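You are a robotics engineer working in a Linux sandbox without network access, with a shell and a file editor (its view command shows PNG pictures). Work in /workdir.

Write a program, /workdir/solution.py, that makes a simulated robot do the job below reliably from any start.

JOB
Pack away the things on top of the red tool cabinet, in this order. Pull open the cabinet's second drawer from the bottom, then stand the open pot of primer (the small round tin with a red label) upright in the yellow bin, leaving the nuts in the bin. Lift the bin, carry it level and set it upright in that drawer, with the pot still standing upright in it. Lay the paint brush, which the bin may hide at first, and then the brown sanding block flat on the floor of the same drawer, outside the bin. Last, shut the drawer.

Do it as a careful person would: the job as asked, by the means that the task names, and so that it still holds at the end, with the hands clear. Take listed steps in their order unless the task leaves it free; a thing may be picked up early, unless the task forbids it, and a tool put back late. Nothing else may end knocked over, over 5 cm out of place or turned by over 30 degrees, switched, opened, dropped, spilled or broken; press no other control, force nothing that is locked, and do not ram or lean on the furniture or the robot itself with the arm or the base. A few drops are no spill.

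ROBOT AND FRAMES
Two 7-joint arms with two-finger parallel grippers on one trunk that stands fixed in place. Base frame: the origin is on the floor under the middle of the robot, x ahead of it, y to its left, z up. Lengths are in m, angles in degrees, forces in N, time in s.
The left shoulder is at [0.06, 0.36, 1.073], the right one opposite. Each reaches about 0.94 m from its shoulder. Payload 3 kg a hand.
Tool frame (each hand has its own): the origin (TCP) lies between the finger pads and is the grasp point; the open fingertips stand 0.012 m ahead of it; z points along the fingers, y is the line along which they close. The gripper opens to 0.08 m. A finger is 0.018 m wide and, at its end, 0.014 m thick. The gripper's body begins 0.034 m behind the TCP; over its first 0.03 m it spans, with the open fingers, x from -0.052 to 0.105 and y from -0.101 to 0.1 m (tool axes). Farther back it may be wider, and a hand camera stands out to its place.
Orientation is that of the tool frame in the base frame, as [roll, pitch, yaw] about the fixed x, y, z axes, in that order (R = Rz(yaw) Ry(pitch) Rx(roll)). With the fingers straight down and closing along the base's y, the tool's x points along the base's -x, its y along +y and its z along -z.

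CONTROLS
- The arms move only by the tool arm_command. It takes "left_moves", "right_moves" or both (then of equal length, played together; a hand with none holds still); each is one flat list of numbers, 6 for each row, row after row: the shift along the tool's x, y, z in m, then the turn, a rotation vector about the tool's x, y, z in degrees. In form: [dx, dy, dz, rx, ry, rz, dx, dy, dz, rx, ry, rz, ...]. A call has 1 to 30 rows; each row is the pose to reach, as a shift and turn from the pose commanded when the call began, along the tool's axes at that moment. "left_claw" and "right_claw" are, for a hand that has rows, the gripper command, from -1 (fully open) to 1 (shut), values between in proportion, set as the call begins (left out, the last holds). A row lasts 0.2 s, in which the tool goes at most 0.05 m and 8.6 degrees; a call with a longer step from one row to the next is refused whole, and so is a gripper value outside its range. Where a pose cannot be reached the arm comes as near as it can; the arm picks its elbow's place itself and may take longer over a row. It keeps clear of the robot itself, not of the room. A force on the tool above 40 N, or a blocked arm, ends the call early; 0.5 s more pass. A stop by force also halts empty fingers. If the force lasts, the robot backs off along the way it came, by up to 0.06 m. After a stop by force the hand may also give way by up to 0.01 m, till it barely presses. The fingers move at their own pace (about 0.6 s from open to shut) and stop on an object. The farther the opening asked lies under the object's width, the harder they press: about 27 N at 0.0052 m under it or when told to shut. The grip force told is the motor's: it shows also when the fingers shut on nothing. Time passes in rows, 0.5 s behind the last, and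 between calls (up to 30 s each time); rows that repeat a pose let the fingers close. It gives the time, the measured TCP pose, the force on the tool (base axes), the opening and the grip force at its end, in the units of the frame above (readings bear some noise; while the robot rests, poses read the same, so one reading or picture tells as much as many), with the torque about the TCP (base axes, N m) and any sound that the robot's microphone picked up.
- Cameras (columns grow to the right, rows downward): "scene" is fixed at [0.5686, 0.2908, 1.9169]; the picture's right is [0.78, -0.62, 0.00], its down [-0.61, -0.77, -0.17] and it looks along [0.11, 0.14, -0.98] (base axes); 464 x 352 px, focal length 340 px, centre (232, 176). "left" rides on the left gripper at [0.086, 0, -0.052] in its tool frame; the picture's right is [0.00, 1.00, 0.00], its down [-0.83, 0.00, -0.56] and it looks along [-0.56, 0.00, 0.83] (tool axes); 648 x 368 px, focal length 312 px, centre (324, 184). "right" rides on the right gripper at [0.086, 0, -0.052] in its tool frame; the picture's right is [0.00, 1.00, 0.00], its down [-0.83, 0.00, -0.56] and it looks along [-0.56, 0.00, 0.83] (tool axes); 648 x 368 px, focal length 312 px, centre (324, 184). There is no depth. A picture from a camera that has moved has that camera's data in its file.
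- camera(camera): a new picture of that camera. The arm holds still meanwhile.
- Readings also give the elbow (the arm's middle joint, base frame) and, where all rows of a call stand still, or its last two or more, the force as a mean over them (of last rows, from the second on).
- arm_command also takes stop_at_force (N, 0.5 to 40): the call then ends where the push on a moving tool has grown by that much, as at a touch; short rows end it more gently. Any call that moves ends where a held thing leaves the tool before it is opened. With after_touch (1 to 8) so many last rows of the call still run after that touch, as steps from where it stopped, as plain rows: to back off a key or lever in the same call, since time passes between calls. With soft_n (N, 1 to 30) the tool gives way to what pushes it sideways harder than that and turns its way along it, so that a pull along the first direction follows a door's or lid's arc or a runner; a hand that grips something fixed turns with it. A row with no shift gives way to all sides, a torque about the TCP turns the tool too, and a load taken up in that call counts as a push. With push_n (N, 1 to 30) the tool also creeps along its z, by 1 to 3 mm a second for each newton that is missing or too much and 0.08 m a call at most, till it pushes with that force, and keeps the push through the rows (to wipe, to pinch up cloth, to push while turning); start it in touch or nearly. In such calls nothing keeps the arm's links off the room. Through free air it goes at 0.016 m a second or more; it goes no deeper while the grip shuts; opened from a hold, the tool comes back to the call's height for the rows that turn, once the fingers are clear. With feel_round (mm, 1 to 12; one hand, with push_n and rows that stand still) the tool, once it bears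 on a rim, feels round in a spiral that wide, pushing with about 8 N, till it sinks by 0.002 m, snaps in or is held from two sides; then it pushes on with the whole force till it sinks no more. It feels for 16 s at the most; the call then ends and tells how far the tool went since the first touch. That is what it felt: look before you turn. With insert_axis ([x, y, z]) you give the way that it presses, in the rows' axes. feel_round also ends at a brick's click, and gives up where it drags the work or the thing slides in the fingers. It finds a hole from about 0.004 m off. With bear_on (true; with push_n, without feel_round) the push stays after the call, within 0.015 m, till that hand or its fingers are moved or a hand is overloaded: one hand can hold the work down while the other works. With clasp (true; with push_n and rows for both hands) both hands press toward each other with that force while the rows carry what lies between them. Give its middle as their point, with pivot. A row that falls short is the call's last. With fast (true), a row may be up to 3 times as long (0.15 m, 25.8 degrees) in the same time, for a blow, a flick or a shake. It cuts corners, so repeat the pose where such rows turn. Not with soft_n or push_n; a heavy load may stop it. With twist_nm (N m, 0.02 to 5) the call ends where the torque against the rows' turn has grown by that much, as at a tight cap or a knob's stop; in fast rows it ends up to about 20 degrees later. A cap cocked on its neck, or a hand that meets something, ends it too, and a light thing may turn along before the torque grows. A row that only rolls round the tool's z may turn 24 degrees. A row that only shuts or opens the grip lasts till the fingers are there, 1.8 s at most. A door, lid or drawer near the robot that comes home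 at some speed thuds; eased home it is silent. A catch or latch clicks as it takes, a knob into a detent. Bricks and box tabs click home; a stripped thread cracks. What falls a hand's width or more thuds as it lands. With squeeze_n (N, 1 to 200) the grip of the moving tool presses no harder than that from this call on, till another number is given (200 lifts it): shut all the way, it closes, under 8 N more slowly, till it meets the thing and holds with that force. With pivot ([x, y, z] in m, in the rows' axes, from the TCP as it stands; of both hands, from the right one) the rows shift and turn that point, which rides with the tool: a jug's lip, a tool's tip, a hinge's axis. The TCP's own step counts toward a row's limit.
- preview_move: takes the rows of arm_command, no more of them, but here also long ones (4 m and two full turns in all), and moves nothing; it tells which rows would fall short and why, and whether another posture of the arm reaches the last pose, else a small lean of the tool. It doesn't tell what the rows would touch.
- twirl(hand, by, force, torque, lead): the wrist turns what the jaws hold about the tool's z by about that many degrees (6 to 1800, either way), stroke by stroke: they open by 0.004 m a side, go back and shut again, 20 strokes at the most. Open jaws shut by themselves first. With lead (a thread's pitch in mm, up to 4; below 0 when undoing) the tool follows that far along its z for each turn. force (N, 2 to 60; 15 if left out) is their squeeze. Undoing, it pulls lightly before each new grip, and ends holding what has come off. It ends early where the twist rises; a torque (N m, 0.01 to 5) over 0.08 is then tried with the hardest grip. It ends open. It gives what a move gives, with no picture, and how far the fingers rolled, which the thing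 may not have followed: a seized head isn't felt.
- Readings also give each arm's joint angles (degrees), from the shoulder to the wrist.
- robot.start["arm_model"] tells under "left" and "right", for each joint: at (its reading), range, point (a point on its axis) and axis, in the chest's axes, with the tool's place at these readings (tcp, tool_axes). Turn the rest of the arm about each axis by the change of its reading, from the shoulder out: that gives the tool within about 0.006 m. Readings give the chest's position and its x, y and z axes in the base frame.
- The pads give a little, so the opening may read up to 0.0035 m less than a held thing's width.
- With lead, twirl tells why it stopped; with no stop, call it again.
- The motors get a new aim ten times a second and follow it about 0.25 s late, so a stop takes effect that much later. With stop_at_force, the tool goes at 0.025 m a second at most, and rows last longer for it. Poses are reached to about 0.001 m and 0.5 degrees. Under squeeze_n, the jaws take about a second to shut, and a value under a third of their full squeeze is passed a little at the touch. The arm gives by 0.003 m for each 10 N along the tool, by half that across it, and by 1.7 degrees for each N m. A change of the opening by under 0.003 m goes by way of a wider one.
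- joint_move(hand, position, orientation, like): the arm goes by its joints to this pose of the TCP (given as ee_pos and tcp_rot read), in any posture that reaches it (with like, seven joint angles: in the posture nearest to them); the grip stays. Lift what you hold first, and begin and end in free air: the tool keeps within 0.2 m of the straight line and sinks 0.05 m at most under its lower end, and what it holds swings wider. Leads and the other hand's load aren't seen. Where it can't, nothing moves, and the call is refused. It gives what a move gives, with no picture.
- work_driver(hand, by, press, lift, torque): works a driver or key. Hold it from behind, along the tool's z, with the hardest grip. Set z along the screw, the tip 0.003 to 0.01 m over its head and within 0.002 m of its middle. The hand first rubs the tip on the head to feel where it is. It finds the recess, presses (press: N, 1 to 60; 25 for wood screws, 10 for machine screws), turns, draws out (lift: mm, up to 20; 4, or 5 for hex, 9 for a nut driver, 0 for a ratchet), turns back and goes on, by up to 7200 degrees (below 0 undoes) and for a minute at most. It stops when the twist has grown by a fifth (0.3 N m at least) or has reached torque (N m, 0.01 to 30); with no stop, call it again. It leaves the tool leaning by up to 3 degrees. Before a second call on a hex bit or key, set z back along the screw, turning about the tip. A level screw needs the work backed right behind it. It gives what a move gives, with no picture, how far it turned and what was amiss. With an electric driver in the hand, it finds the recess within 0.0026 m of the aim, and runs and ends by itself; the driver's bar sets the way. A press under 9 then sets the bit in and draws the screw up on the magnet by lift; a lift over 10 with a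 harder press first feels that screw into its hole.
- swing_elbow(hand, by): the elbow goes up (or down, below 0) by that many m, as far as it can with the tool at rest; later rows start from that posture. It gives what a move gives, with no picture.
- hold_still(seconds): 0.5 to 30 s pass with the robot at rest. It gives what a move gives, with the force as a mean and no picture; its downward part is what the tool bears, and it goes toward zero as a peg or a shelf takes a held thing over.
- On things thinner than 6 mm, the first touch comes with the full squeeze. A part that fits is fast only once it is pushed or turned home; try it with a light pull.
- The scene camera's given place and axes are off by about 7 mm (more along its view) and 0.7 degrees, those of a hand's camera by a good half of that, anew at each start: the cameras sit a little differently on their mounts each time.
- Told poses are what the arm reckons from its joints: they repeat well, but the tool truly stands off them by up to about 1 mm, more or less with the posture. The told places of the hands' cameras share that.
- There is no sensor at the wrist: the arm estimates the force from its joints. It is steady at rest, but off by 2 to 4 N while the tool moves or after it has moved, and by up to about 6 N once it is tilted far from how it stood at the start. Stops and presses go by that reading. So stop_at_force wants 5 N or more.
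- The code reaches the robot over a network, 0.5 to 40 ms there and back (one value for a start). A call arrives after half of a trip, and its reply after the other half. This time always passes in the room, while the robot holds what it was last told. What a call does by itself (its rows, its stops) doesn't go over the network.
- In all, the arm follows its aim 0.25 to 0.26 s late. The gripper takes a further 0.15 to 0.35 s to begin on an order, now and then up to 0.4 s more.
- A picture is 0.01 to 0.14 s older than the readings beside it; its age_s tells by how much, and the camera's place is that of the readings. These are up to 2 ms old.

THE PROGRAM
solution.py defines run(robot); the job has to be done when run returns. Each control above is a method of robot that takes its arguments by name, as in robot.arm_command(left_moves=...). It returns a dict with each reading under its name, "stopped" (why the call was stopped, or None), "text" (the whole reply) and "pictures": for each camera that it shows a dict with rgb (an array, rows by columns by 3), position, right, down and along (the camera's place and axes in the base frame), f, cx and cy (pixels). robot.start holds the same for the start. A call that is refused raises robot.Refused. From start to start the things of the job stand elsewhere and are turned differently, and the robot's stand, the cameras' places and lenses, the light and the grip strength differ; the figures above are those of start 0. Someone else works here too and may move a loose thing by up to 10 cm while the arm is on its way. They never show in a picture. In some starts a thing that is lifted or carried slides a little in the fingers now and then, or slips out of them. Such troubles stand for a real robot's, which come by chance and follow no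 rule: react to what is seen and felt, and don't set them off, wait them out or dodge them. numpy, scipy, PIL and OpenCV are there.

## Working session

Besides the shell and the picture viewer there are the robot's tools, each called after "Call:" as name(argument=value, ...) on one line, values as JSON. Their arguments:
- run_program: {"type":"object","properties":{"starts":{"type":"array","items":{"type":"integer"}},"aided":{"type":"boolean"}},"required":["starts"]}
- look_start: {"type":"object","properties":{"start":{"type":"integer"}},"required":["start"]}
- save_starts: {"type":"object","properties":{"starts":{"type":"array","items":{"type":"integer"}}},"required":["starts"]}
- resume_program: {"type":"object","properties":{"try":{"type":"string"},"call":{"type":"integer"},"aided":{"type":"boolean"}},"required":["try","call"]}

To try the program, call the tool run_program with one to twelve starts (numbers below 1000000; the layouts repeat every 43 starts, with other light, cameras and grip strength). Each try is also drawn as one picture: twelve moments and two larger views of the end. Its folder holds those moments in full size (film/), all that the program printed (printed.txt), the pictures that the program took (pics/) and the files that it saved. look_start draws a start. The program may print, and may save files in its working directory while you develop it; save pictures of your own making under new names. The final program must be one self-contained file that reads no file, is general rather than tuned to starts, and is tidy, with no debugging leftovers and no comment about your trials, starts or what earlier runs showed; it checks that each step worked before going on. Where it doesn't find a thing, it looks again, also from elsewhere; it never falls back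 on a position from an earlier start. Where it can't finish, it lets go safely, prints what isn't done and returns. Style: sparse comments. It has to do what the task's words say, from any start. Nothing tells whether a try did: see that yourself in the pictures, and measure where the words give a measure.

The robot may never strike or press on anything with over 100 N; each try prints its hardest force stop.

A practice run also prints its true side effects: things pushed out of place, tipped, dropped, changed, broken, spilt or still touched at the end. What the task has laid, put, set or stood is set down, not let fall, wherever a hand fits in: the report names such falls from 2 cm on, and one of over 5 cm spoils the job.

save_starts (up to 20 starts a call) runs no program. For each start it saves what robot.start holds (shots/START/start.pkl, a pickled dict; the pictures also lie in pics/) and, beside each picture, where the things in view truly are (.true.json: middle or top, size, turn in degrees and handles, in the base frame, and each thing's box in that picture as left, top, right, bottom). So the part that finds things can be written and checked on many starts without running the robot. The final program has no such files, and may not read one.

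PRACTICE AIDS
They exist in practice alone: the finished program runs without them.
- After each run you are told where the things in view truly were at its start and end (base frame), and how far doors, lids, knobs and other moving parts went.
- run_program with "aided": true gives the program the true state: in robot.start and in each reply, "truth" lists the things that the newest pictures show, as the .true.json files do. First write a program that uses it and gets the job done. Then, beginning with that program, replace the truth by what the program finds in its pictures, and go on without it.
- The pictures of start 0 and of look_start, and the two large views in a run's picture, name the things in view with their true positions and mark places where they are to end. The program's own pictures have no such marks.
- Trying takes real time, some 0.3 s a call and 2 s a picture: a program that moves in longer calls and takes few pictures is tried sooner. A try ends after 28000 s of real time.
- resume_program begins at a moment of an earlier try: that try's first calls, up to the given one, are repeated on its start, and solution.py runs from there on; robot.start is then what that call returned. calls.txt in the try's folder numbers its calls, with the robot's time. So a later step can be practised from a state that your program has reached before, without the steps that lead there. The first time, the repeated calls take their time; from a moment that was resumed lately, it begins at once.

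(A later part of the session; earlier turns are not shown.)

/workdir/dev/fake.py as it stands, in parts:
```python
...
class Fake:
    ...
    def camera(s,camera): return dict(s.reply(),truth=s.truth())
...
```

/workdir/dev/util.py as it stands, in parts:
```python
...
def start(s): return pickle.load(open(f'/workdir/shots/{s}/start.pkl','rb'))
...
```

Call:
run_program(starts=[203,204,205,206,207,208,209,210,211,212,213,214])

```text
start 203: the program ran to its end; ended at 486 s after 279 calls; force stops 0; side effects: none; picture: runs/038_start203/film.png
truly, at the start (base frame, m): fifth tool cabinet drawer middle [0.715, -0.15, 0.433], slid to 0.0 (shut 0.0, open 0.375); primer pot middle [0.657, -0.396, 0.997], turned -94.0 degrees; nut bin top [0.71, -0.15, 0.964], turned -180.0 degrees; nut bin middle [0.71, -0.15, 1.022], turned -180.0 degrees; paint brush middle [0.897, -0.286, 0.968], turned -131.0 degrees; sanding block middle [0.776, 0.085, 0.975], turned 64.0 degrees; nut middle [0.668, -0.22, 0.968], turned 41.0 degrees; nut middle [0.703, -0.219, 0.968], turned 16.0 degrees; nut middle [0.676, -0.183, 0.968], turned 54.0 degrees; nut middle [0.667, -0.089, 0.968], turned 30.0 degrees; nut middle [0.756, -0.228, 0.968], turned 41.0 degrees; nut middle [0.716, -0.187, 0.968], turned 42.0 degrees; nut middle [0.71, -0.099, 0.968], turned 1.0 degrees; nut middle [0.665, -0.139, 0.968], turned 48.0 degrees; nut middle [0.742, -0.178, 0.968], turned 26.0 degrees; nut middle [0.757, -0.101, 0.968], turned 51.0 degrees
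truly, at the end (base frame, m): fifth tool cabinet drawer middle [0.715, -0.15, 0.433], slid to -0.0 (shut 0.0, open 0.375); sanding block middle [0.768, 0.021, 0.381], turned 90.0 degrees
truly, parts that move: fifth tool cabinet drawer slides from 0 (shut) to 375 (open) mm: 0 at the start, 0 to 365.7 on the way, -0 at the end; top tool cabinet drawer slides from 0 (shut) to 375 (open) mm: 0 at the start, 0 to 0 on the way, 0 at the end; second tool cabinet drawer slides from 0 (shut) to 375 (open) mm: 0 at the start, 0 to 0 on the way, 0 at the end; third tool cabinet drawer slides from 0 (shut) to 375 (open) mm: 0 at the start, 0 to 0 on the way, 0 at the end; fourth tool cabinet drawer slides from 0 (shut) to 375 (open) mm: 0 at the start, 0 to 0 on the way, 0 at the end; bottom tool cabinet drawer slides from 0 (shut) to 375 (open) mm: 0 at the start, 0 to 0 on the way, 0 at the end; right steel cupboard door turns from 0 (shut) to 105 (open) degrees: 0 at the start, 0 to 0 on the way, 0 at the end; left steel cupboard door turns from 0 (shut) to 105 (open) degrees: 0 at the start, 0 to 0 on the way, 0 at the end
All things are packed away and the drawer is shut.

start 204: the program ran to its end; ended at 495 s after 272 calls; force stops 0; side effects: none; picture: runs/038_start204/film.png
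truly, at the start (base frame, m): fifth tool cabinet drawer middle [0.715, -0.3, 0.433], slid to 0.0 (shut 0.0, open 0.375); primer pot middle [0.768, -0.546, 0.997], turned -79.0 degrees; nut bin top [0.71, -0.3, 0.964], turned -180.0 degrees; nut bin middle [0.71, -0.3, 1.022], turned -180.0 degrees; paint brush middle [0.956, -0.457, 0.968], turned 125.0 degrees; sanding block middle [0.797, -0.077, 0.975], turned 121.0 degrees; nut middle [0.71, -0.248, 0.968], turned 1.0 degrees; nut middle [0.757, -0.251, 0.968], turned 51.0 degrees; nut middle [0.707, -0.292, 0.968], turned 42.0 degrees; nut middle [0.749, -0.28, 0.968], turned 14.0 degrees; nut middle [0.676, -0.333, 0.968], turned 54.0 degrees; nut middle [0.716, -0.336, 0.968], turned 42.0 degrees; nut middle [0.742, -0.328, 0.968], turned 26.0 degrees; nut middle [0.703, -0.369, 0.968], turned 16.0 degrees
truly, at the end (base frame, m): fifth tool cabinet drawer middle [0.715, -0.3, 0.433], slid to -0.0 (shut 0.0, open 0.375); nut bin middle [0.773, -0.105, 0.429], turned -90.0 degrees; paint brush middle [0.795, -0.493, 0.374], turned 31.0 degrees; sanding block middle [0.768, -0.371, 0.381], turned 90.0 degrees
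truly, parts that move: fifth tool cabinet drawer slides from 0 (shut) to 375 (open) mm: 0 at the start, 0 to 369.8 on the way, -0 at the end; top tool cabinet drawer slides from 0 (shut) to 375 (open) mm: 0 at the start, 0 to 0 on the way, 0 at the end; second tool cabinet drawer slides from 0 (shut) to 375 (open) mm: 0 at the start, 0 to 0 on the way, 0 at the end; third tool cabinet drawer slides from 0 (shut) to 375 (open) mm: 0 at the start, 0 to 0 on the way, 0 at the end; fourth tool cabinet drawer slides from 0 (shut) to 375 (open) mm: 0 at the start, 0 to 0 on the way, 0 at the end; bottom tool cabinet drawer slides from 0 (shut) to 375 (open) mm: 0 at the start, 0 to 0 on the way, 0 at the end; right steel cupboard door turns from 0 (shut) to 105 (open) degrees: 0 at the start, 0 to 0 on the way, 0 at the end
All things are packed away and the drawer is shut.

start 205: the program ran to its end; ended at 631 s after 336 calls; force stops 0; side effects: none; picture: runs/038_start205/film.png
truly, at the start (base frame, m): fifth tool cabinet drawer middle [0.715, 0.05, 0.433], slid to 0.0 (shut 0.0, open 0.375); primer pot middle [0.893, -0.09, 0.997], turned -101.0 degrees; nut bin top [0.71, 0.05, 0.964], turned -180.0 degrees; nut bin middle [0.71, 0.05, 1.022], turned -180.0 degrees; paint brush middle [0.933, 0.092, 0.968], turned -165.0 degrees; sanding block middle [0.659, 0.338, 0.975], turned -177.0 degrees; nut middle [0.703, -0.019, 0.968], turned 16.0 degrees; top tool cabinet drawer middle [0.721, 0.05, 0.872], slid to 0.0 (shut 0.0, open 0.375)
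truly, at the end (base frame, m): fifth tool cabinet drawer middle [0.715, 0.05, 0.433], slid to -0.0 (shut 0.0, open 0.375); sanding block middle [0.769, 0.098, 0.381], turned -91.0 degrees
truly, parts that move: fifth tool cabinet drawer slides from 0 (shut) to 375 (open) mm: 0 at the start, 0 to 362.5 on the way, -0 at the end; top tool cabinet drawer slides from 0 (shut) to 375 (open) mm: 0 at the start, 0 to 0 on the way, 0 at the end; right steel cupboard door turns from 0 (shut) to 105 (open) degrees: 0 at the start, 0 to 0 on the way, 0 at the end; fourth tool cabinet drawer slides from 0 (shut) to 375 (open) mm: 0 at the start, 0 to 0 on the way, 0 at the end; third tool cabinet drawer slides from 0 (shut) to 375 (open) mm: 0 at the start, 0 to 0 on the way, 0 at the end; second tool cabinet drawer slides from 0 (shut) to 375 (open) mm: 0 at the start, 0 to 0 on the way, 0 at the end; bottom tool cabinet drawer slides from 0 (shut) to 375 (open) mm: 0 at the start, 0 to 0 on the way, 0 at the end; left steel cupboard door turns from 0 (shut) to 105 (open) degrees: 0 at the start, 0 to 0 on the way, 0 at the end
All things are packed away and the drawer is shut.

start 206: the program ran to its end; ended at 466 s after 241 calls; force stops 0; side effects: none; picture: runs/038_start206/film.png
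truly, at the start (base frame, m): fifth tool cabinet drawer middle [0.682, 0.329, 0.433], slid to 0.0 (shut 0.0, open 0.375); primer pot middle [0.968, 0.251, 0.997], turned -47.0 degrees; nut bin top [0.679, 0.325, 0.964], turned -135.0 degrees; nut bin middle [0.679, 0.325, 1.022], turned -135.0 degrees; paint brush middle [0.781, 0.494, 0.968], turned 93.0 degrees; sanding block middle [0.634, 0.596, 0.975], turned -39.0 degrees; nut middle [0.643, 0.362, 0.968], turned 46.0 degrees; nut middle [0.699, 0.246, 0.968], turned 86.0 degrees; nut middle [0.678, 0.393, 0.968], turned 96.0 degrees; nut middle [0.678, 0.278, 0.968], turned 99.0 degrees; nut middle [0.693, 0.367, 0.968], turned 59.0 degrees; nut middle [0.723, 0.272, 0.968], turned 61.0 degrees; nut middle [0.709, 0.304, 0.968], turned 87.0 degrees; nut middle [0.721, 0.328, 0.968], turned 71.0 degrees
truly, at the end (base frame, m): fifth tool cabinet drawer middle [0.682, 0.329, 0.433], slid to -0.0 (shut 0.0, open 0.375); sanding block middle [0.626, 0.46, 0.381], turned -45.0 degrees
truly, parts that move: fifth tool cabinet drawer slides from 0 (shut) to 375 (open) mm: 0 at the start, 0 to 368.2 on the way, -0 at the end; top tool cabinet drawer slides from 0 (shut) to 375 (open) mm: 0 at the start, 0 to 0 on the way, 0 at the end; second tool cabinet drawer slides from 0 (shut) to 375 (open) mm: 0 at the start, 0 to 0 on the way, 0 at the end; third tool cabinet drawer slides from 0 (shut) to 375 (open) mm: 0 at the start, 0 to 0 on the way, 0 at the end; fourth tool cabinet drawer slides from 0 (shut) to 375 (open) mm: 0 at the start, 0 to 0 on the way, 0 at the end; bottom tool cabinet drawer slides from 0 (shut) to 375 (open) mm: 0 at the start, 0 to 0 on the way, 0 at the end
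All things are packed away and the drawer is shut.

start 207: the program ran to its end; ended at 632 s after 348 calls; force stops 0; side effects: none; picture: runs/038_start207/film.png
truly, at the start (base frame, m): fifth tool cabinet drawer middle [0.715, 0.05, 0.433], slid to 0.0 (shut 0.0, open 0.375); primer pot middle [0.862, -0.195, 0.997], turned -62.0 degrees; nut bin top [0.731, 0.039, 0.964], turned 159.0 degrees; nut bin middle [0.731, 0.039, 1.022], turned 159.0 degrees; paint brush middle [0.886, 0.238, 0.968], turned 88.0 degrees; sanding block middle [0.774, 0.279, 0.975], turned -135.0 degrees; nut middle [0.7, -0.023, 0.968], turned -5.0 degrees; nut middle [0.731, 0.048, 0.968], turned 21.0 degrees; nut middle [0.775, 0.043, 0.968], turned -7.0 degrees; nut middle [0.75, 0.087, 0.968], turned -20.0 degrees; nut middle [0.792, 0.068, 0.968], turned 30.0 degrees; top tool cabinet drawer middle [0.721, 0.05, 0.872], slid to 0.0 (shut 0.0, open 0.375)
truly, at the end (base frame, m): fifth tool cabinet drawer middle [0.715, 0.05, 0.433], slid to -0.0 (shut 0.0, open 0.375); primer pot middle [0.772, -0.142, 0.415], turned -153.0 degrees; nut bin middle [0.769, -0.141, 0.429], turned 90.0 degrees; paint brush middle [0.764, 0.224, 0.374], turned 1.0 degrees; sanding block middle [0.769, 0.104, 0.381], turned -180.0 degrees
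truly, parts that move: fifth tool cabinet drawer slides from 0 (shut) to 375 (open) mm: 0 at the start, 0 to 368.6 on the way, -0 at the end; top tool cabinet drawer slides from 0 (shut) to 375 (open) mm: 0 at the start, 0 to 0 on the way, 0 at the end; right steel cupboard door turns from 0 (shut) to 105 (open) degrees: 0 at the start, 0 to 0 on the way, 0 at the end; third tool cabinet drawer slides from 0 (shut) to 375 (open) mm: 0 at the start, 0 to 0 on the way, 0 at the end; fourth tool cabinet drawer slides from 0 (shut) to 375 (open) mm: 0 at the start, 0 to 0 on the way, 0 at the end; second tool cabinet drawer slides from 0 (shut) to 375 (open) mm: 0 at the start, 0 to 0 on the way, 0 at the end; bottom tool cabinet drawer slides from 0 (shut) to 375 (open) mm: 0 at the start, 0 to 0 on the way, 0 at the end
All things are packed away and the drawer is shut.

start 208: the program ran to its end; ended at 592 s after 316 calls; force stops 0; side effects: bin nut tipped; bin nut was pushed out of place; picture: runs/038_start208/film.png
truly, at the start (base frame, m): fifth tool cabinet drawer middle [0.715, 0.25, 0.433], slid to 0.0 (shut 0.0, open 0.375); primer pot middle [0.676, 0.001, 0.997], turned -18.0 degrees; nut bin top [0.71, 0.25, 0.964], turned -180.0 degrees; nut bin middle [0.71, 0.25, 1.022], turned -180.0 degrees; paint brush middle [0.926, 0.192, 0.968], turned 128.0 degrees; sanding block middle [0.828, 0.47, 0.975], turned 160.0 degrees; nut middle [0.703, 0.181, 0.968], turned 16.0 degrees; nut middle [0.716, 0.213, 0.968], turned 42.0 degrees; nut middle [0.742, 0.222, 0.968], turned 26.0 degrees; nut middle [0.71, 0.301, 0.968], turned 1.0 degrees; nut middle [0.707, 0.258, 0.968], turned 42.0 degrees; nut middle [0.749, 0.269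, 0.968], turned 14.0 degrees; nut middle [0.757, 0.299, 0.968], turned 51.0 degrees
truly, at the end (base frame, m): fifth tool cabinet drawer middle [0.715, 0.25, 0.433], slid to -0.0 (shut 0.0, open 0.375); sanding block middle [0.769, 0.301, 0.381], turned 90.0 degrees
truly, parts that move: fifth tool cabinet drawer slides from 0 (shut) to 375 (open) mm: 0 at the start, 0 to 368.4 on the way, -0 at the end; top tool cabinet drawer slides from 0 (shut) to 375 (open) mm: 0 at the start, 0 to 0 on the way, 0 at the end; second tool cabinet drawer slides from 0 (shut) to 375 (open) mm: 0 at the start, 0 to 0 on the way, 0 at the end; third tool cabinet drawer slides from 0 (shut) to 375 (open) mm: 0 at the start, 0 to 0 on the way, 0 at the end; fourth tool cabinet drawer slides from 0 (shut) to 375 (open) mm: 0 at the start, 0 to 0 on the way, 0 at the end; bottom tool cabinet drawer slides from 0 (shut) to 375 (open) mm: 0 at the start, 0 to 0 on the way, 0 at the end; right steel cupboard door turns from 0 (shut) to 105 (open) degrees: 0 at the start, 0 to 0 on the way, 0 at the end
All things are packed away and the drawer is shut.

start 209: the program ran to its end; ended at 439 s after 252 calls; force stops 0; side effects: none; picture: runs/038_start209/film.png
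truly, at the start (base frame, m): fifth tool cabinet drawer middle [0.715, -0.05, 0.433], slid to 0.0 (shut 0.0, open 0.375); primer pot middle [0.931, -0.249, 0.997], turned 111.0 degrees; nut bin top [0.727, -0.093, 0.964], turned -2.0 degrees; nut bin middle [0.727, -0.093, 1.022], turned -2.0 degrees; paint brush middle [0.929, -0.087, 0.968], turned 0.0 degrees; sanding block middle [0.834, 0.178, 0.975], turned -62.0 degrees; nut middle [0.725, -0.144, 0.968], turned 179.0 degrees; nut middle [0.767, -0.156, 0.968], turned -152.0 degrees; nut middle [0.737, -0.024, 0.968], turned -166.0 degrees; nut middle [0.722, -0.056, 0.968], turned -140.0 degrees; nut middle [0.73, -0.101, 0.968], turned -140.0 degrees; nut middle [0.771, -0.025, 0.968], turned -142.0 degrees; nut middle [0.771, -0.106, 0.968], turned -134.0 degrees; nut middle [0.762, -0.061, 0.968], turned -128.0 degrees; top tool cabinet drawer middle [0.721, -0.05, 0.872], slid to 0.0 (shut 0.0, open 0.375)
truly, at the end (base frame, m): fifth tool cabinet drawer middle [0.715, -0.05, 0.433], slid to -0.0 (shut 0.0, open 0.375); nut bin middle [0.774, -0.243, 0.429], turned -90.0 degrees; paint brush middle [0.707, 0.019, 0.374], turned 121.0 degrees; sanding block middle [0.799, 0.101, 0.381], turned 0.0 degrees
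truly, parts that move: fifth tool cabinet drawer slides from 0 (shut) to 375 (open) mm: 0 at the start, 0 to 365.1 on the way, -0 at the end; top tool cabinet drawer slides from 0 (shut) to 375 (open) mm: 0 at the start, 0 to 0 on the way, 0 at the end; second tool cabinet drawer slides from 0 (shut) to 375 (open) mm: 0 at the start, 0 to 0 on the way, 0 at the end; third tool cabinet drawer slides from 0 (shut) to 375 (open) mm: 0 at the start, 0 to 0 on the way, 0 at the end; fourth tool cabinet drawer slides from 0 (shut) to 375 (open) mm: 0 at the start, 0 to 0 on the way, 0 at the end; bottom tool cabinet drawer slides from 0 (shut) to 375 (open) mm: 0 at the start, 0 to 0 on the way, 0 at the end; right steel cupboard door turns from 0 (shut) to 105 (open) degrees: 0 at the start, 0 to 0 on the way, 0 at the end
All things are packed away and the drawer is shut.

start 210: the program ran to its end; ended at 661 s after 337 calls; force stops 0; side effects: none; picture: runs/038_start210/film.png
truly, at the start (base frame, m): fifth tool cabinet drawer middle [0.765, 0.1, 0.433], slid to 0.0 (shut 0.0, open 0.375); primer pot middle [0.807, -0.143, 0.997], turned -100.0 degrees; nut bin top [0.822, 0.048, 0.964], turned -88.0 degrees; nut bin middle [0.822, 0.048, 1.022], turned -88.0 degrees; paint brush middle [0.958, 0.253, 0.968], turned 73.0 degrees; sanding block middle [0.812, 0.281, 0.975], turned 175.0 degrees; nut middle [0.762, 0.003, 0.968], turned 122.0 degrees; nut middle [0.771, 0.046, 0.968], turned 93.0 degrees; nut middle [0.813, 0.003, 0.968], turned 140.0 degrees; nut middle [0.772, 0.093, 0.968], turned 143.0 degrees; nut middle [0.814, 0.045, 0.968], turned 134.0 degrees; nut middle [0.801, 0.086, 0.968], turned 106.0 degrees; nut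 middle [0.856, 0.015, 0.968], turned 146.0 degrees; nut middle [0.858, 0.055, 0.968], turned 134.0 degrees; nut middle [0.849, 0.081, 0.968], turned 118.0 degrees; top tool cabinet drawer middle [0.771, 0.1, 0.872], slid to 0.0 (shut 0.0, open 0.375)
truly, at the end (base frame, m): fifth tool cabinet drawer middle [0.765, 0.1, 0.433], slid to -0.0 (shut 0.0, open 0.375); sanding block middle [0.819, 0.153, 0.381], turned -90.0 degrees
truly, parts that move: fifth tool cabinet drawer slides from 0 (shut) to 375 (open) mm: 0 at the start, 0 to 366 on the way, -0 at the end; top tool cabinet drawer slides from 0 (shut) to 375 (open) mm: 0 at the start, 0 to 0 on the way, 0 at the end; second tool cabinet drawer slides from 0 (shut) to 375 (open) mm: 0 at the start, 0 to 0 on the way, 0 at the end; third tool cabinet drawer slides from 0 (shut) to 375 (open) mm: 0 at the start, 0 to 0 on the way, 0 at the end; fourth tool cabinet drawer slides from 0 (shut) to 375 (open) mm: 0 at the start, 0 to 0 on the way, 0 at the end; bottom tool cabinet drawer slides from 0 (shut) to 375 (open) mm: 0 at the start, 0 to 0 on the way, 0 at the end
All things are packed away and the drawer is shut.

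start 211: the program ran to its end; ended at 516 s after 279 calls; force stops 0; side effects: none; picture: runs/038_start211/film.png
truly, at the start (base frame, m): fifth tool cabinet drawer middle [0.715, 0.15, 0.433], slid to 0.0 (shut 0.0, open 0.375); primer pot middle [0.659, -0.079, 0.997], turned -76.0 degrees; nut bin top [0.71, 0.15, 0.964], turned -180.0 degrees; nut bin middle [0.71, 0.15, 1.022], turned -180.0 degrees; paint brush middle [0.895, 0.125, 0.968], turned 75.0 degrees; sanding block middle [0.856, 0.429, 0.975], turned -163.0 degrees; nut middle [0.668, 0.08, 0.968], turned 41.0 degrees; nut middle [0.703, 0.081, 0.968], turned 16.0 degrees; nut middle [0.676, 0.117, 0.968], turned 54.0 degrees; nut middle [0.756, 0.072, 0.968], turned 41.0 degrees; nut middle [0.716, 0.113, 0.968], turned 42.0 degrees; nut middle [0.742, 0.122, 0.968], turned 26.0 degrees; nut middle [0.71, 0.201, 0.968], turned 1.0 degrees; nut middle [0.707, 0.158, 0.968], turned 42.0 degrees
truly, at the end (base frame, m): fifth tool cabinet drawer middle [0.715, 0.15, 0.433], slid to -0.0 (shut 0.0, open 0.375); sanding block middle [0.766, 0.361, 0.381], turned -90.0 degrees; press ram middle [0.57, -0.57, 1.146], slid to 0.0 (shut 0.0, open 0.045)
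truly, parts that move: fifth tool cabinet drawer slides from 0 (shut) to 375 (open) mm: 0 at the start, 0 to 366.6 on the way, -0 at the end; press ram slides from 0 (shut) to 45 (open) mm: 0 at the start, 0 to 0 on the way, 0 at the end; top tool cabinet drawer slides from 0 (shut) to 375 (open) mm: 0 at the start, 0 to 0 on the way, 0 at the end; second tool cabinet drawer slides from 0 (shut) to 375 (open) mm: 0 at the start, 0 to 0 on the way, 0 at the end; third tool cabinet drawer slides from 0 (shut) to 375 (open) mm: 0 at the start, 0 to 0 on the way, 0 at the end; fourth tool cabinet drawer slides from 0 (shut) to 375 (open) mm: 0 at the start, 0 to 0 on the way, 0 at the end; bottom tool cabinet drawer slides from 0 (shut) to 375 (open) mm: 0 at the start, 0 to 0 on the way, 0 at the end; right steel cupboard door turns from 0 (shut) to 105 (open) degrees: 0 at the start, 0 to 0 on the way, 0 at the end
All things are packed away and the drawer is shut.

start 212: the program ran to its end; ended at 567 s after 311 calls; force stops 0; side effects: none; picture: runs/038_start212/film.png
truly, at the start (base frame, m): fifth tool cabinet drawer middle [0.715, -0.05, 0.433], slid to 0.0 (shut 0.0, open 0.375); primer pot middle [0.717, -0.26, 0.997], turned 57.0 degrees; nut bin top [0.751, -0.042, 0.964], turned 93.0 degrees; nut bin middle [0.751, -0.042, 1.022], turned 93.0 degrees; paint brush middle [0.946, -0.115, 0.968], turned 110.0 degrees; sanding block middle [0.745, 0.162, 0.975], turned -133.0 degrees; nut middle [0.76, 0.003, 0.968], turned -39.0 degrees; nut middle [0.81, 0.004, 0.968], turned -57.0 degrees; nut middle [0.675, -0.092, 0.968], turned -47.0 degrees; nut middle [0.802, -0.087, 0.968], turned -37.0 degrees; top tool cabinet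 drawer middle [0.721, -0.05, 0.872], slid to 0.0 (shut 0.0, open 0.375); press lever middle [0.615, -0.72, 1.317], turned to -0.0 degrees (shut 0.0, open 86.0)
truly, at the end (base frame, m): fifth tool cabinet drawer middle [0.715, -0.05, 0.433], slid to -0.0 (shut 0.0, open 0.375); nut bin middle [0.769, -0.241, 0.429], turned -90.0 degrees; paint brush middle [0.767, -0.037, 0.374], turned -179.0 degrees; sanding block middle [0.768, 0.104, 0.381], turned -180.0 degrees
truly, parts that move: fifth tool cabinet drawer slides from 0 (shut) to 375 (open) mm: 0 at the start, 0 to 369.4 on the way, -0 at the end; top tool cabinet drawer slides from 0 (shut) to 375 (open) mm: 0 at the start, 0 to 0 on the way, 0 at the end; press lever turns from 0 (shut) to 86 (open) degrees: -0 at the start, -0 to -0 on the way, -0 at the end; second tool cabinet drawer slides from 0 (shut) to 375 (open) mm: 0 at the start, 0 to 0 on the way, 0 at the end; third tool cabinet drawer slides from 0 (shut) to 375 (open) mm: 0 at the start, 0 to 0 on the way, 0 at the end; fourth tool cabinet drawer slides from 0 (shut) to 375 (open) mm: 0 at the start, 0 to 0 on the way, 0 at the end; bottom tool cabinet drawer slides from 0 (shut) to 375 (open) mm: 0 at the start, 0 to 0 on the way, 0 at the end; press ram slides from 0 (shut) to 45 (open) mm: 0 at the start, 0 to 0 on the way, 0 at the end
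All things are packed away and the drawer is shut.

start 213: the program ran to its end; ended at 584 s after 322 calls; force stops 0; side effects: none; picture: runs/038_start213/film.png
truly, at the start (base frame, m): fifth tool cabinet drawer middle [0.715, -0.05, 0.433], slid to 0.0 (shut 0.0, open 0.375); primer pot middle [0.928, -0.264, 0.997], turned 178.0 degrees; nut bin top [0.71, -0.05, 0.964], turned -180.0 degrees; nut bin middle [0.71, -0.05, 1.022], turned -180.0 degrees; paint brush middle [0.911, 0.168, 0.968], turned -82.0 degrees; sanding block middle [0.765, 0.192, 0.975], turned 180.0 degrees; nut middle [0.742, -0.078, 0.968], turned 26.0 degrees; nut middle [0.749, -0.031, 0.968], turned 14.0 degrees; nut middle [0.757, -0.001, 0.968], turned 51.0 degrees; top tool cabinet drawer middle [0.721, -0.05, 0.872], slid to 0.0 (shut 0.0, open 0.375)
truly, at the end (base frame, m): fifth tool cabinet drawer middle [0.715, -0.05, 0.433], slid to -0.0 (shut 0.0, open 0.375); nut bin middle [0.768, -0.241, 0.429], turned 90.0 degrees; paint brush middle [0.798, 0.143, 0.374], turned 29.0 degrees; sanding block middle [0.828, 0.045, 0.381], turned -180.0 degrees
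truly, parts that move: fifth tool cabinet drawer slides from 0 (shut) to 375 (open) mm: 0 at the start, 0 to 366.3 on the way, -0 at the end; top tool cabinet drawer slides from 0 (shut) to 375 (open) mm: 0 at the start, 0 to 0 on the way, 0 at the end; second tool cabinet drawer slides from 0 (shut) to 375 (open) mm: 0 at the start, 0 to 0 on the way, 0 at the end; third tool cabinet drawer slides from 0 (shut) to 375 (open) mm: 0 at the start, 0 to 0 on the way, 0 at the end; fourth tool cabinet drawer slides from 0 (shut) to 375 (open) mm: 0 at the start, 0 to 0 on the way, 0 at the end; bottom tool cabinet drawer slides from 0 (shut) to 375 (open) mm: 0 at the start, 0 to 0 on the way, 0 at the end; right steel cupboard door turns from 0 (shut) to 105 (open) degrees: 0 at the start, 0 to 0 on the way, 0 at the end
All things are packed away and the drawer is shut.

start 214: the program ran to its end; ended at 649 s after 341 calls; force stops 0; side effects: none; picture: runs/038_start214/film.png
truly, at the start (base frame, m): fifth tool cabinet drawer middle [0.715, 0.05, 0.433], slid to 0.0 (shut 0.0, open 0.375); primer pot middle [0.809, -0.175, 0.997], turned 1.0 degrees; nut bin top [0.71, 0.05, 0.964], turned -180.0 degrees; nut bin middle [0.71, 0.05, 1.022], turned -180.0 degrees; paint brush middle [0.911, 0.195, 0.968], turned -66.0 degrees; sanding block middle [0.71, 0.247, 0.975], turned 80.0 degrees; nut middle [0.756, -0.028, 0.968], turned 41.0 degrees; nut middle [0.742, 0.022, 0.968], turned 26.0 degrees; nut middle [0.749, 0.069, 0.968], turned 14.0 degrees; nut middle [0.757, 0.099, 0.968], turned 51.0 degrees; top tool cabinet drawer middle [0.721, 0.05, 0.872], slid to 0.0 (shut 0.0, open 0.375)
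truly, at the end (base frame, m): fifth tool cabinet drawer middle [0.715, 0.05, 0.433], slid to -0.0 (shut 0.0, open 0.375); paint brush middle [0.709, 0.12, 0.374], turned 120.0 degrees; sanding block middle [0.797, 0.179, 0.381], turned 90.0 degrees
truly, parts that move: fifth tool cabinet drawer slides from 0 (shut) to 375 (open) mm: 0 at the start, 0 to 367.3 on the way, -0 at the end; top tool cabinet drawer slides from 0 (shut) to 375 (open) mm: 0 at the start, 0 to 0 on the way, 0 at the end; second tool cabinet drawer slides from 0 (shut) to 375 (open) mm: 0 at the start, 0 to 0 on the way, 0 at the end; third tool cabinet drawer slides from 0 (shut) to 375 (open) mm: 0 at the start, 0 to 0 on the way, 0 at the end; fourth tool cabinet drawer slides from 0 (shut) to 375 (open) mm: 0 at the start, 0 to 0 on the way, 0 at the end; bottom tool cabinet drawer slides from 0 (shut) to 375 (open) mm: 0 at the start, 0 to 0 on the way, 0 at the end
All things are packed away and the drawer is shut.
```

View /workdir/runs/038_start208/film.png

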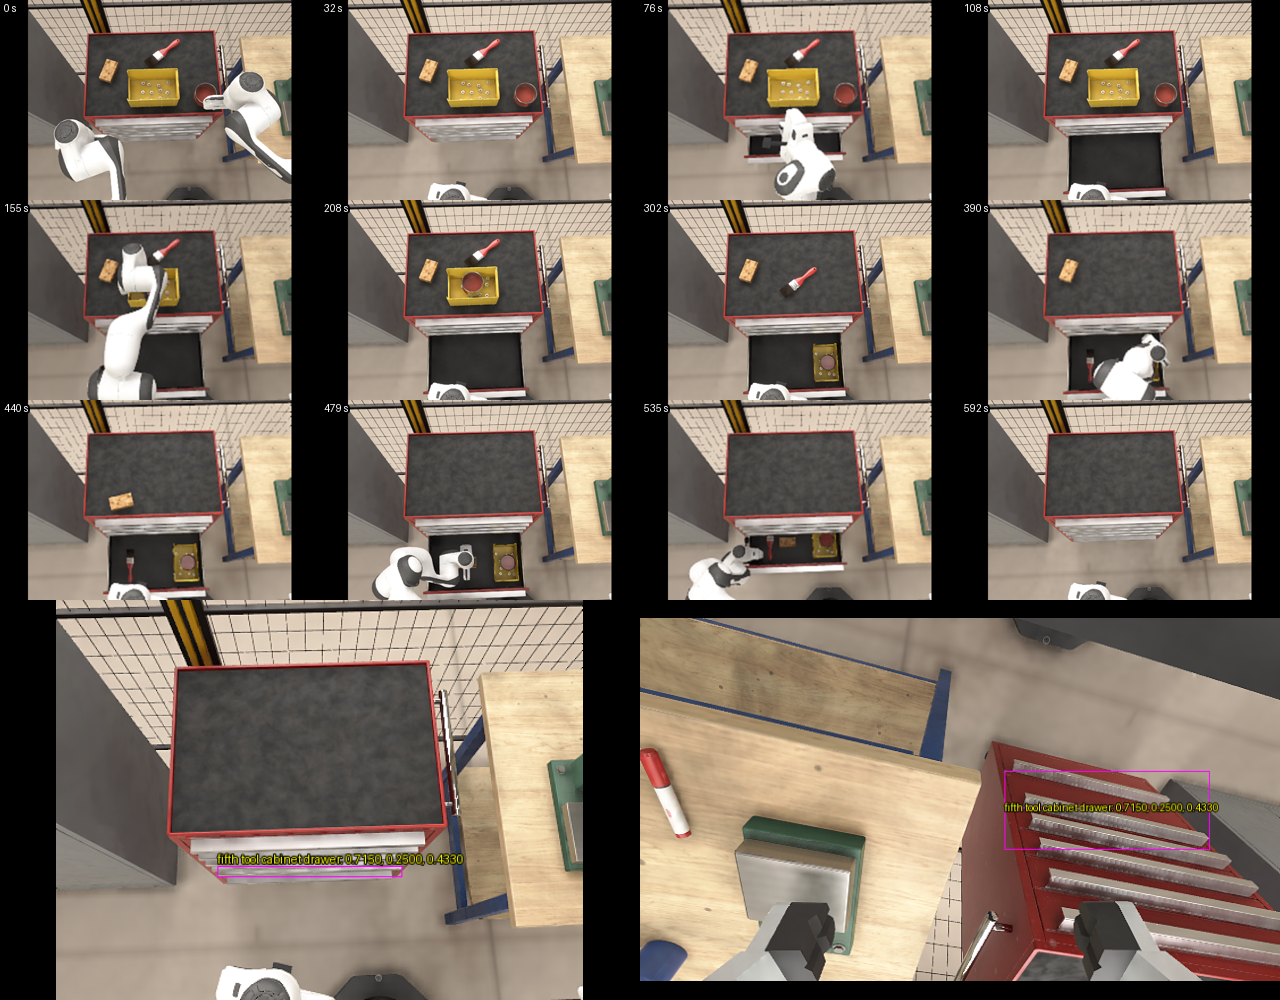

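```bash
cd /workdir; ls runs/038_start208 runs/038_start208/pics | grep -v json | tr '\n' ' '; cat runs/038_start208/printed.txt; head -5 runs/038_start208/calls.txt
```

```text
runs/038_start208: calls.txt film film.png pics printed.txt solution.py  runs/038_start208/pics: 000_left.png 000_right.png 000_scene.png 002_left.png 003_right.png 004_scene.png 011_scene.png 018_left.png 026_scene.png 027_scene.png 057_scene.png 088_scene.png 089_scene.png 097_scene.png 098_left.png 108_scene.png 109_left.png 120_scene.png 121_scene.png 128_scene.png 129_left.png 143_scene.png 149_scene.png 150_left.png 180_scene.png 181_scene.png 188_left.png 199_scene.png 208_scene.png 209_left.png 225_scene.png 226_left.png 241_scene.png 242_scene.png 249_scene.png 250_left.png 263_scene.png 269_scene.png 270_left.png 283_scene.png 284_left.png 301_scene.png 302_scene.png 326_scene.png 352_scene.png All things are packed away and the drawer is shut.
1 1.1 s hold_still
2 1.1 s camera
3 1.3 s camera
4 1.5 s camera
5 6.4 s joint_move
```

```bash
cd /workdir && python - <<'E'
from PIL import Image, ImageDraw
d='runs/038_start208/pics/'
fs=['109_left','129_left','150_left','209_left','226_left','284_left']
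W=Image.new('RGB',(648*2,368*3))
for i,f in enumerate(fs):
    im=Image.open(d+f+'.png').convert('RGB'); ImageDraw.Draw(im).text((5,5),f,fill=(0,255,0)); W.paste(im,(648*(i%2),368*(i//2)))
W.save('/tmp/m1.png')
E
sed -n '96,230p' runs/038_start208/calls.txt | awk '{printf "%s:%s:%s ", $1,$2,substr($4,1,3)}'
```

```text
96:167.8:joi 97:169.3:joi 98:169.3:cam 99:170.1:cam 100:175.3:arm 101:176.8:joi 102:178.1:joi 103:180.2:joi 104:182.6:joi 105:182.7:cam 106:183.5:cam 107:187.0:arm 108:188.5:arm 109:191.7:arm 110:193.7:arm 111:196.4:arm 112:198.7:arm 113:201.2:arm 114:202.5:arm 115:204.7:joi 116:206.1:joi 117:207.7:joi 118:207.8:cam 119:211.6:arm 120:213.1:joi 121:214.4:joi 122:216.3:joi 123:218.1:joi 124:218.1:cam 125:218.8:cam 126:221.8:arm 127:223.2:arm 128:226.5:arm 129:228.4:arm 130:231.2:arm 131:232.3:arm 132:235.5:arm 133:236.6:arm 134:239.8:arm 135:242.5:arm 136:243.8:arm 137:244.8:arm 138:245.7:arm 139:247.0:joi 140:248.1:arm 141:253.4:arm 142:255.9:arm 143:257.0:arm 144:258.5:joi 145:259.6:joi 146:260.7:joi 147:262.8:joi 148:264.1:joi 149:265.6:joi 150:267.1:joi 151:269.2:joi 152:269.2:cam 153:270.2:cam 154:274.7:arm 155:276.3:joi 156:277.8:joi 157:280.2:joi 158:281.9:joi 159:283.4:joi 160:283.5:cam 161:287.0:arm 162:288.6:arm 163:293.1:arm 164:294.2:arm 165:295.8:joi 166:297.4:joi 167:298.9:joi 168:300.5:joi 169:302.1:joi 170:302.1:cam 171:334.2:arm 172:336.4:joi 173:338.0:joi 174:339.2:joi 175:340.8:joi 176:342.4:joi 177:343.7:joi 178:343.7:cam 179:344.7:cam 180:347.4:arm 181:350.3:arm 182:352.3:arm 183:353.8:arm 184:354.9:arm 185:356.7:arm 186:358.0:joi 187:361.2:arm 188:362.4:arm 189:363.5:joi 190:365.0:arm 191:366.3:joi 192:367.7:arm 193:369.6:arm 194:369.7:cam 195:370.8:cam 196:375.2:arm 197:380.1:arm 198:381.9:arm 199:383.0:arm 200:385.2:joi 201:387.1:joi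 202:388.2:joi 203:389.6:joi 204:390.9:joi 205:392.4:joi 206:394.5:joi 207:395.8:joi 208:397.2:joi 209:397.2:cam 210:398.9:cam 211:409.7:arm 212:411.2:joi 213:412.7:joi 214:414.9:joi 215:416.4:joi 216:417.8:joi 217:417.9:cam 218:418.9:cam 219:420.8:arm 220:424.0:arm 221:425.8:arm 222:427.1:arm 223:431.5:arm 224:433.5:arm 225:434.8:arm 226:436.2:joi 227:437.7:joi 228:439.0:joi 229:440.3:joi 230:440.3:cam 
```

View /tmp/m1.png

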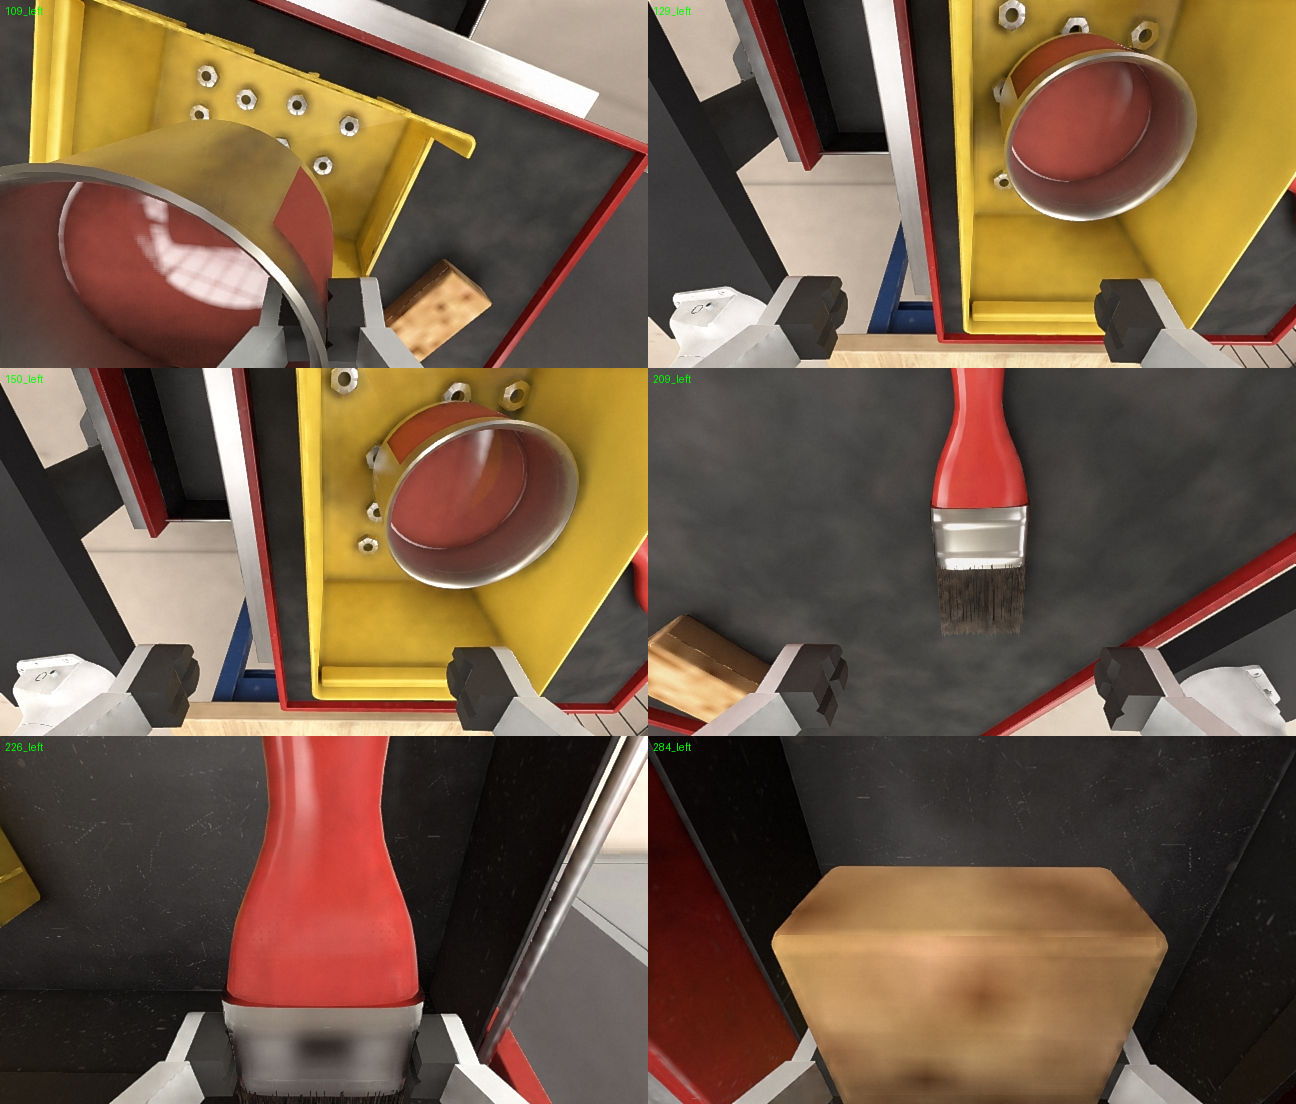

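```bash
cd /workdir && grep camera runs/038_start208/calls.txt | awk '{printf "%s(%s) ", $1,$2}'; echo; ls runs/038_start208/pics/*.png | xargs -n1 basename | grep -v ^000 | tr '\n' ' '; echo; sed -n '60,125p' runs/038_start208/calls.txt | awk '{printf "%s:%s:%s ", $1,$2,substr($4,1,3)}'; cat runs/038_start208/pics/150_left.json; ls runs/038_start208/film
```

```text
2(1.1) 3(1.3) 4(1.5) 10(12.0) 16(22.8) 22(31.7) 23(31.9) 47(69.3) 72(108.3) 73(108.5) 79(128.5) 80(129.7) 88(146.7) 89(147.9) 98(169.3) 99(170.1) 105(182.7) 106(183.5) 118(207.8) 124(218.1) 125(218.8) 152(269.2) 153(270.2) 160(283.5) 170(302.1) 178(343.7) 179(344.7) 194(369.7) 195(370.8) 209(397.2) 210(398.9) 217(417.9) 218(418.9) 230(440.3) 236(455.6) 237(457.1) 250(479.5) 251(480.4) 267(506.2) 268(507.4) 291(546.2) 316(591.6) 
002_left.png 003_right.png 004_scene.png 011_scene.png 018_left.png 026_scene.png 027_scene.png 057_scene.png 088_scene.png 089_scene.png 097_scene.png 098_left.png 108_scene.png 109_left.png 120_scene.png 121_scene.png 128_scene.png 129_left.png 143_scene.png 149_scene.png 150_left.png 180_scene.png 181_scene.png 188_left.png 199_scene.png 208_scene.png 209_left.png 225_scene.png 226_left.png 241_scene.png 242_scene.png 249_scene.png 250_left.png 263_scene.png 269_scene.png 270_left.png 283_scene.png 284_left.png 301_scene.png 302_scene.png 326_scene.png 352_scene.png 
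60:93.1:arm 61:94.2:arm 62:95.7:joi 63:96.7:joi 64:98.5:joi 65:99.5:joi 66:100.7:joi 67:102.1:joi 68:104.2:joi 69:105.5:joi 70:106.9:joi 71:108.2:joi 72:108.3:cam 73:108.5:cam 74:121.9:arm 75:123.4:joi 76:124.8:joi 77:127.0:joi 78:128.5:joi 79:128.5:cam 80:129.7:cam 81:133.5:arm 82:135.0:arm 83:138.2:arm 84:140.0:arm 85:141.3:arm 86:143.5:arm 87:146.6:arm 88:146.7:cam 89:147.9:cam 90:155.0:arm 91:160.7:arm 92:162.4:arm 93:163.6:arm 94:165.0:joi 95:166.4:joi 96:167.8:joi 97:169.3:joi 98:169.3:cam 99:170.1:cam 100:175.3:arm 101:176.8:joi 102:178.1:joi 103:180.2:joi 104:182.6:joi 105:182.7:cam 106:183.5:cam 107:187.0:arm 108:188.5:arm 109:191.7:arm 110:193.7:arm 111:196.4:arm 112:198.7:arm 113:201.2:arm 114:202.5:arm 115:204.7:joi 116:206.1:joi 117:207.7:joi 118:207.8:cam 119:211.6:arm 120:213.1:joi 121:214.4:joi 122:216.3:joi 123:218.1:joi 124:218.1:cam 125:218.8:cam {"position": [0.6511, 0.3375, 1.2038], "right": [1.0, -0.0032, -0.0], "down": [-0.0026, -0.8268, 0.5625], "along": [-0.0018, -0.5625, -0.8268], "f": 312.0, "cx": 324.0, "cy": 184.0, "age_s": 0.114}00_0s.png
01_32s.png
02_76s.png
03_108s.png
04_155s.png
05_208s.png
06_302s.png
07_390s.png
08_440s.png
09_479s.png
10_535s.png
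11_592s.png
```

```bash
cd /workdir && cp solution.py dev/final_v9.py && cat > solution.py <<'E'
import numpy as np
def run(robot):
    print(robot.start.get("text","")[:900])
    seen={}
    for cam in ("scene","left"):
        r=robot.camera(camera=cam)
        for t in r["truth"]:
            if "top" not in t and any(k in t["name"] for k in ("nut","pot")): seen[(t["name"],tuple(np.round(t["centre"],3)))]=t
    for k,t in sorted(seen.items()): print(t["name"],t["centre"],t["yaw"],t["tilt"])
E
```

```text
(no output)
```

Call:
resume_program(try="038_start208", call=111, aided=true)

```text
start 208: the program ran to its end; ended at 197 s after 2 calls; force stops 0; side effects: nut bin is still touched; picture: runs/039_start208/film.png
truly, at the start (base frame, m): fifth tool cabinet drawer middle [0.715, 0.25, 0.433], slid to 0.0 (shut 0.0, open 0.375); primer pot middle [0.676, 0.001, 0.997], turned -18.0 degrees; nut bin top [0.71, 0.25, 0.964], turned -180.0 degrees; nut bin middle [0.71, 0.25, 1.022], turned -180.0 degrees; paint brush middle [0.926, 0.192, 0.968], turned 128.0 degrees; sanding block middle [0.828, 0.47, 0.975], turned 160.0 degrees; nut middle [0.703, 0.181, 0.968], turned 16.0 degrees; nut middle [0.716, 0.213, 0.968], turned 42.0 degrees; nut middle [0.742, 0.222, 0.968], turned 26.0 degrees; nut middle [0.71, 0.301, 0.968], turned 1.0 degrees; nut middle [0.707, 0.258, 0.968], turned 42.0 degrees; nut middle [0.749, 0.269, 0.968], turned 14.0 degrees; nut middle [0.757, 0.299, 0.968], turned 51.0 degrees
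truly, at the end (base frame, m): fifth tool cabinet drawer middle [0.347, 0.25, 0.433], slid to 0.3684 (shut 0.0, open 0.375); primer pot middle [0.709, 0.252, 1.023], turned -59.0 degrees; nut bin middle [0.71, 0.25, 1.036], turned 180.0 degrees; fifth tool cabinet drawer inside top [0.443, 0.25, 0.366], turned -90.0 degrees; paint brush middle [0.926, 0.192, 0.968], turned 128.0 degrees; sanding block middle [0.828, 0.47, 0.975], turned 160.0 degrees; nut middle [0.705, 0.302, 0.982], turned 1.0 degrees; nut middle [0.698, 0.181, 0.982], turned 16.0 degrees; nut middle [0.752, 0.299, 0.978], turned 51.0 degrees; nut middle [0.751, 0.172, 0.978], turned 41.0 degrees; top tool cabinet drawer middle [0.721, 0.25, 0.872], slid to 0.0 (shut 0.0, open 0.375); second tool cabinet drawer middle [0.721, 0.25, 0.779], slid to 0.0 (shut 0.0, open 0.375); third tool cabinet drawer middle [0.721, 0.25, 0.685], slid to 0.0 (shut 0.0, open 0.375)
truly, parts that move: fifth tool cabinet drawer slides from 0 (shut) to 375 (open) mm: 0 at the start, 0 to 368.4 on the way, 368.4 at the end; top tool cabinet drawer slides from 0 (shut) to 375 (open) mm: 0 at the start, 0 to 0 on the way, 0 at the end; second tool cabinet drawer slides from 0 (shut) to 375 (open) mm: 0 at the start, 0 to 0 on the way, 0 at the end; third tool cabinet drawer slides from 0 (shut) to 375 (open) mm: 0 at the start, 0 to 0 on the way, 0 at the end; fourth tool cabinet drawer slides from 0 (shut) to 375 (open) mm: 0 at the start, 0 to 0 on the way, 0 at the end; bottom tool cabinet drawer slides from 0 (shut) to 375 (open) mm: 0 at the start, 0 to 0 on the way, 0 at the end
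clock: 196.4
left_ee_pos: [0.6386, 0.2515, 1.0824]
left_tcp_rot: [164.5, -0.1, 89.7]
left_ft_force: [0.7, 1.5, -8.7]
left_ft_torque: [-0.07, 0.61, -0.11]
left_grip_width: 0.0087
left_finger_force: 21.4
left_joint angles: [115.9, -73.6, -72.7, 115.9, -80.3, 88.9, -35.2]
left_elbow: [0.26, 0.5919, 1.1859]
right_ee_pos: [0.2372, -0.3123, 1.1992]
right_tcp_rot: [180.0, 0.1, -165.0]
right_ft_force: [0.0, 1.6, 1.3]
right_ft_torque: [-0.17, -0.01, 0.1]
right_grip_width: 0.08
right_finger_force: 0.0
right_joint angles: [14.6, -70.0, 0.2, 150.1, 0.2, 99.9, -0.3]
right_elbow: [-0.2, -0.4271, 1.2579]
left joints allow a turn about the tool's z of: [170.0, -230.0]
chest position: [0.0003, 0.0001, 1.073]
chest axes: [[1.0, 0.0, -0.0002], [0.0, 1.0, 0.0], [0.0002, 0.0, 1.0]]
nut [0.698, 0.181, 0.982] 16.0 5
nut [0.705, 0.302, 0.982] 1.0 5
nut [0.744, 0.269, 0.979] 14.0 5
nut [0.751, 0.172, 0.978] 41.0 5
nut [0.752, 0.299, 0.978] 51.0 5
nut [0.753, 0.298, 0.978] 51.0 5
nut bin [0.71, 0.25, 1.036] 180.0 5
primer pot [0.709, 0.252, 1.023] -59.0 5
```

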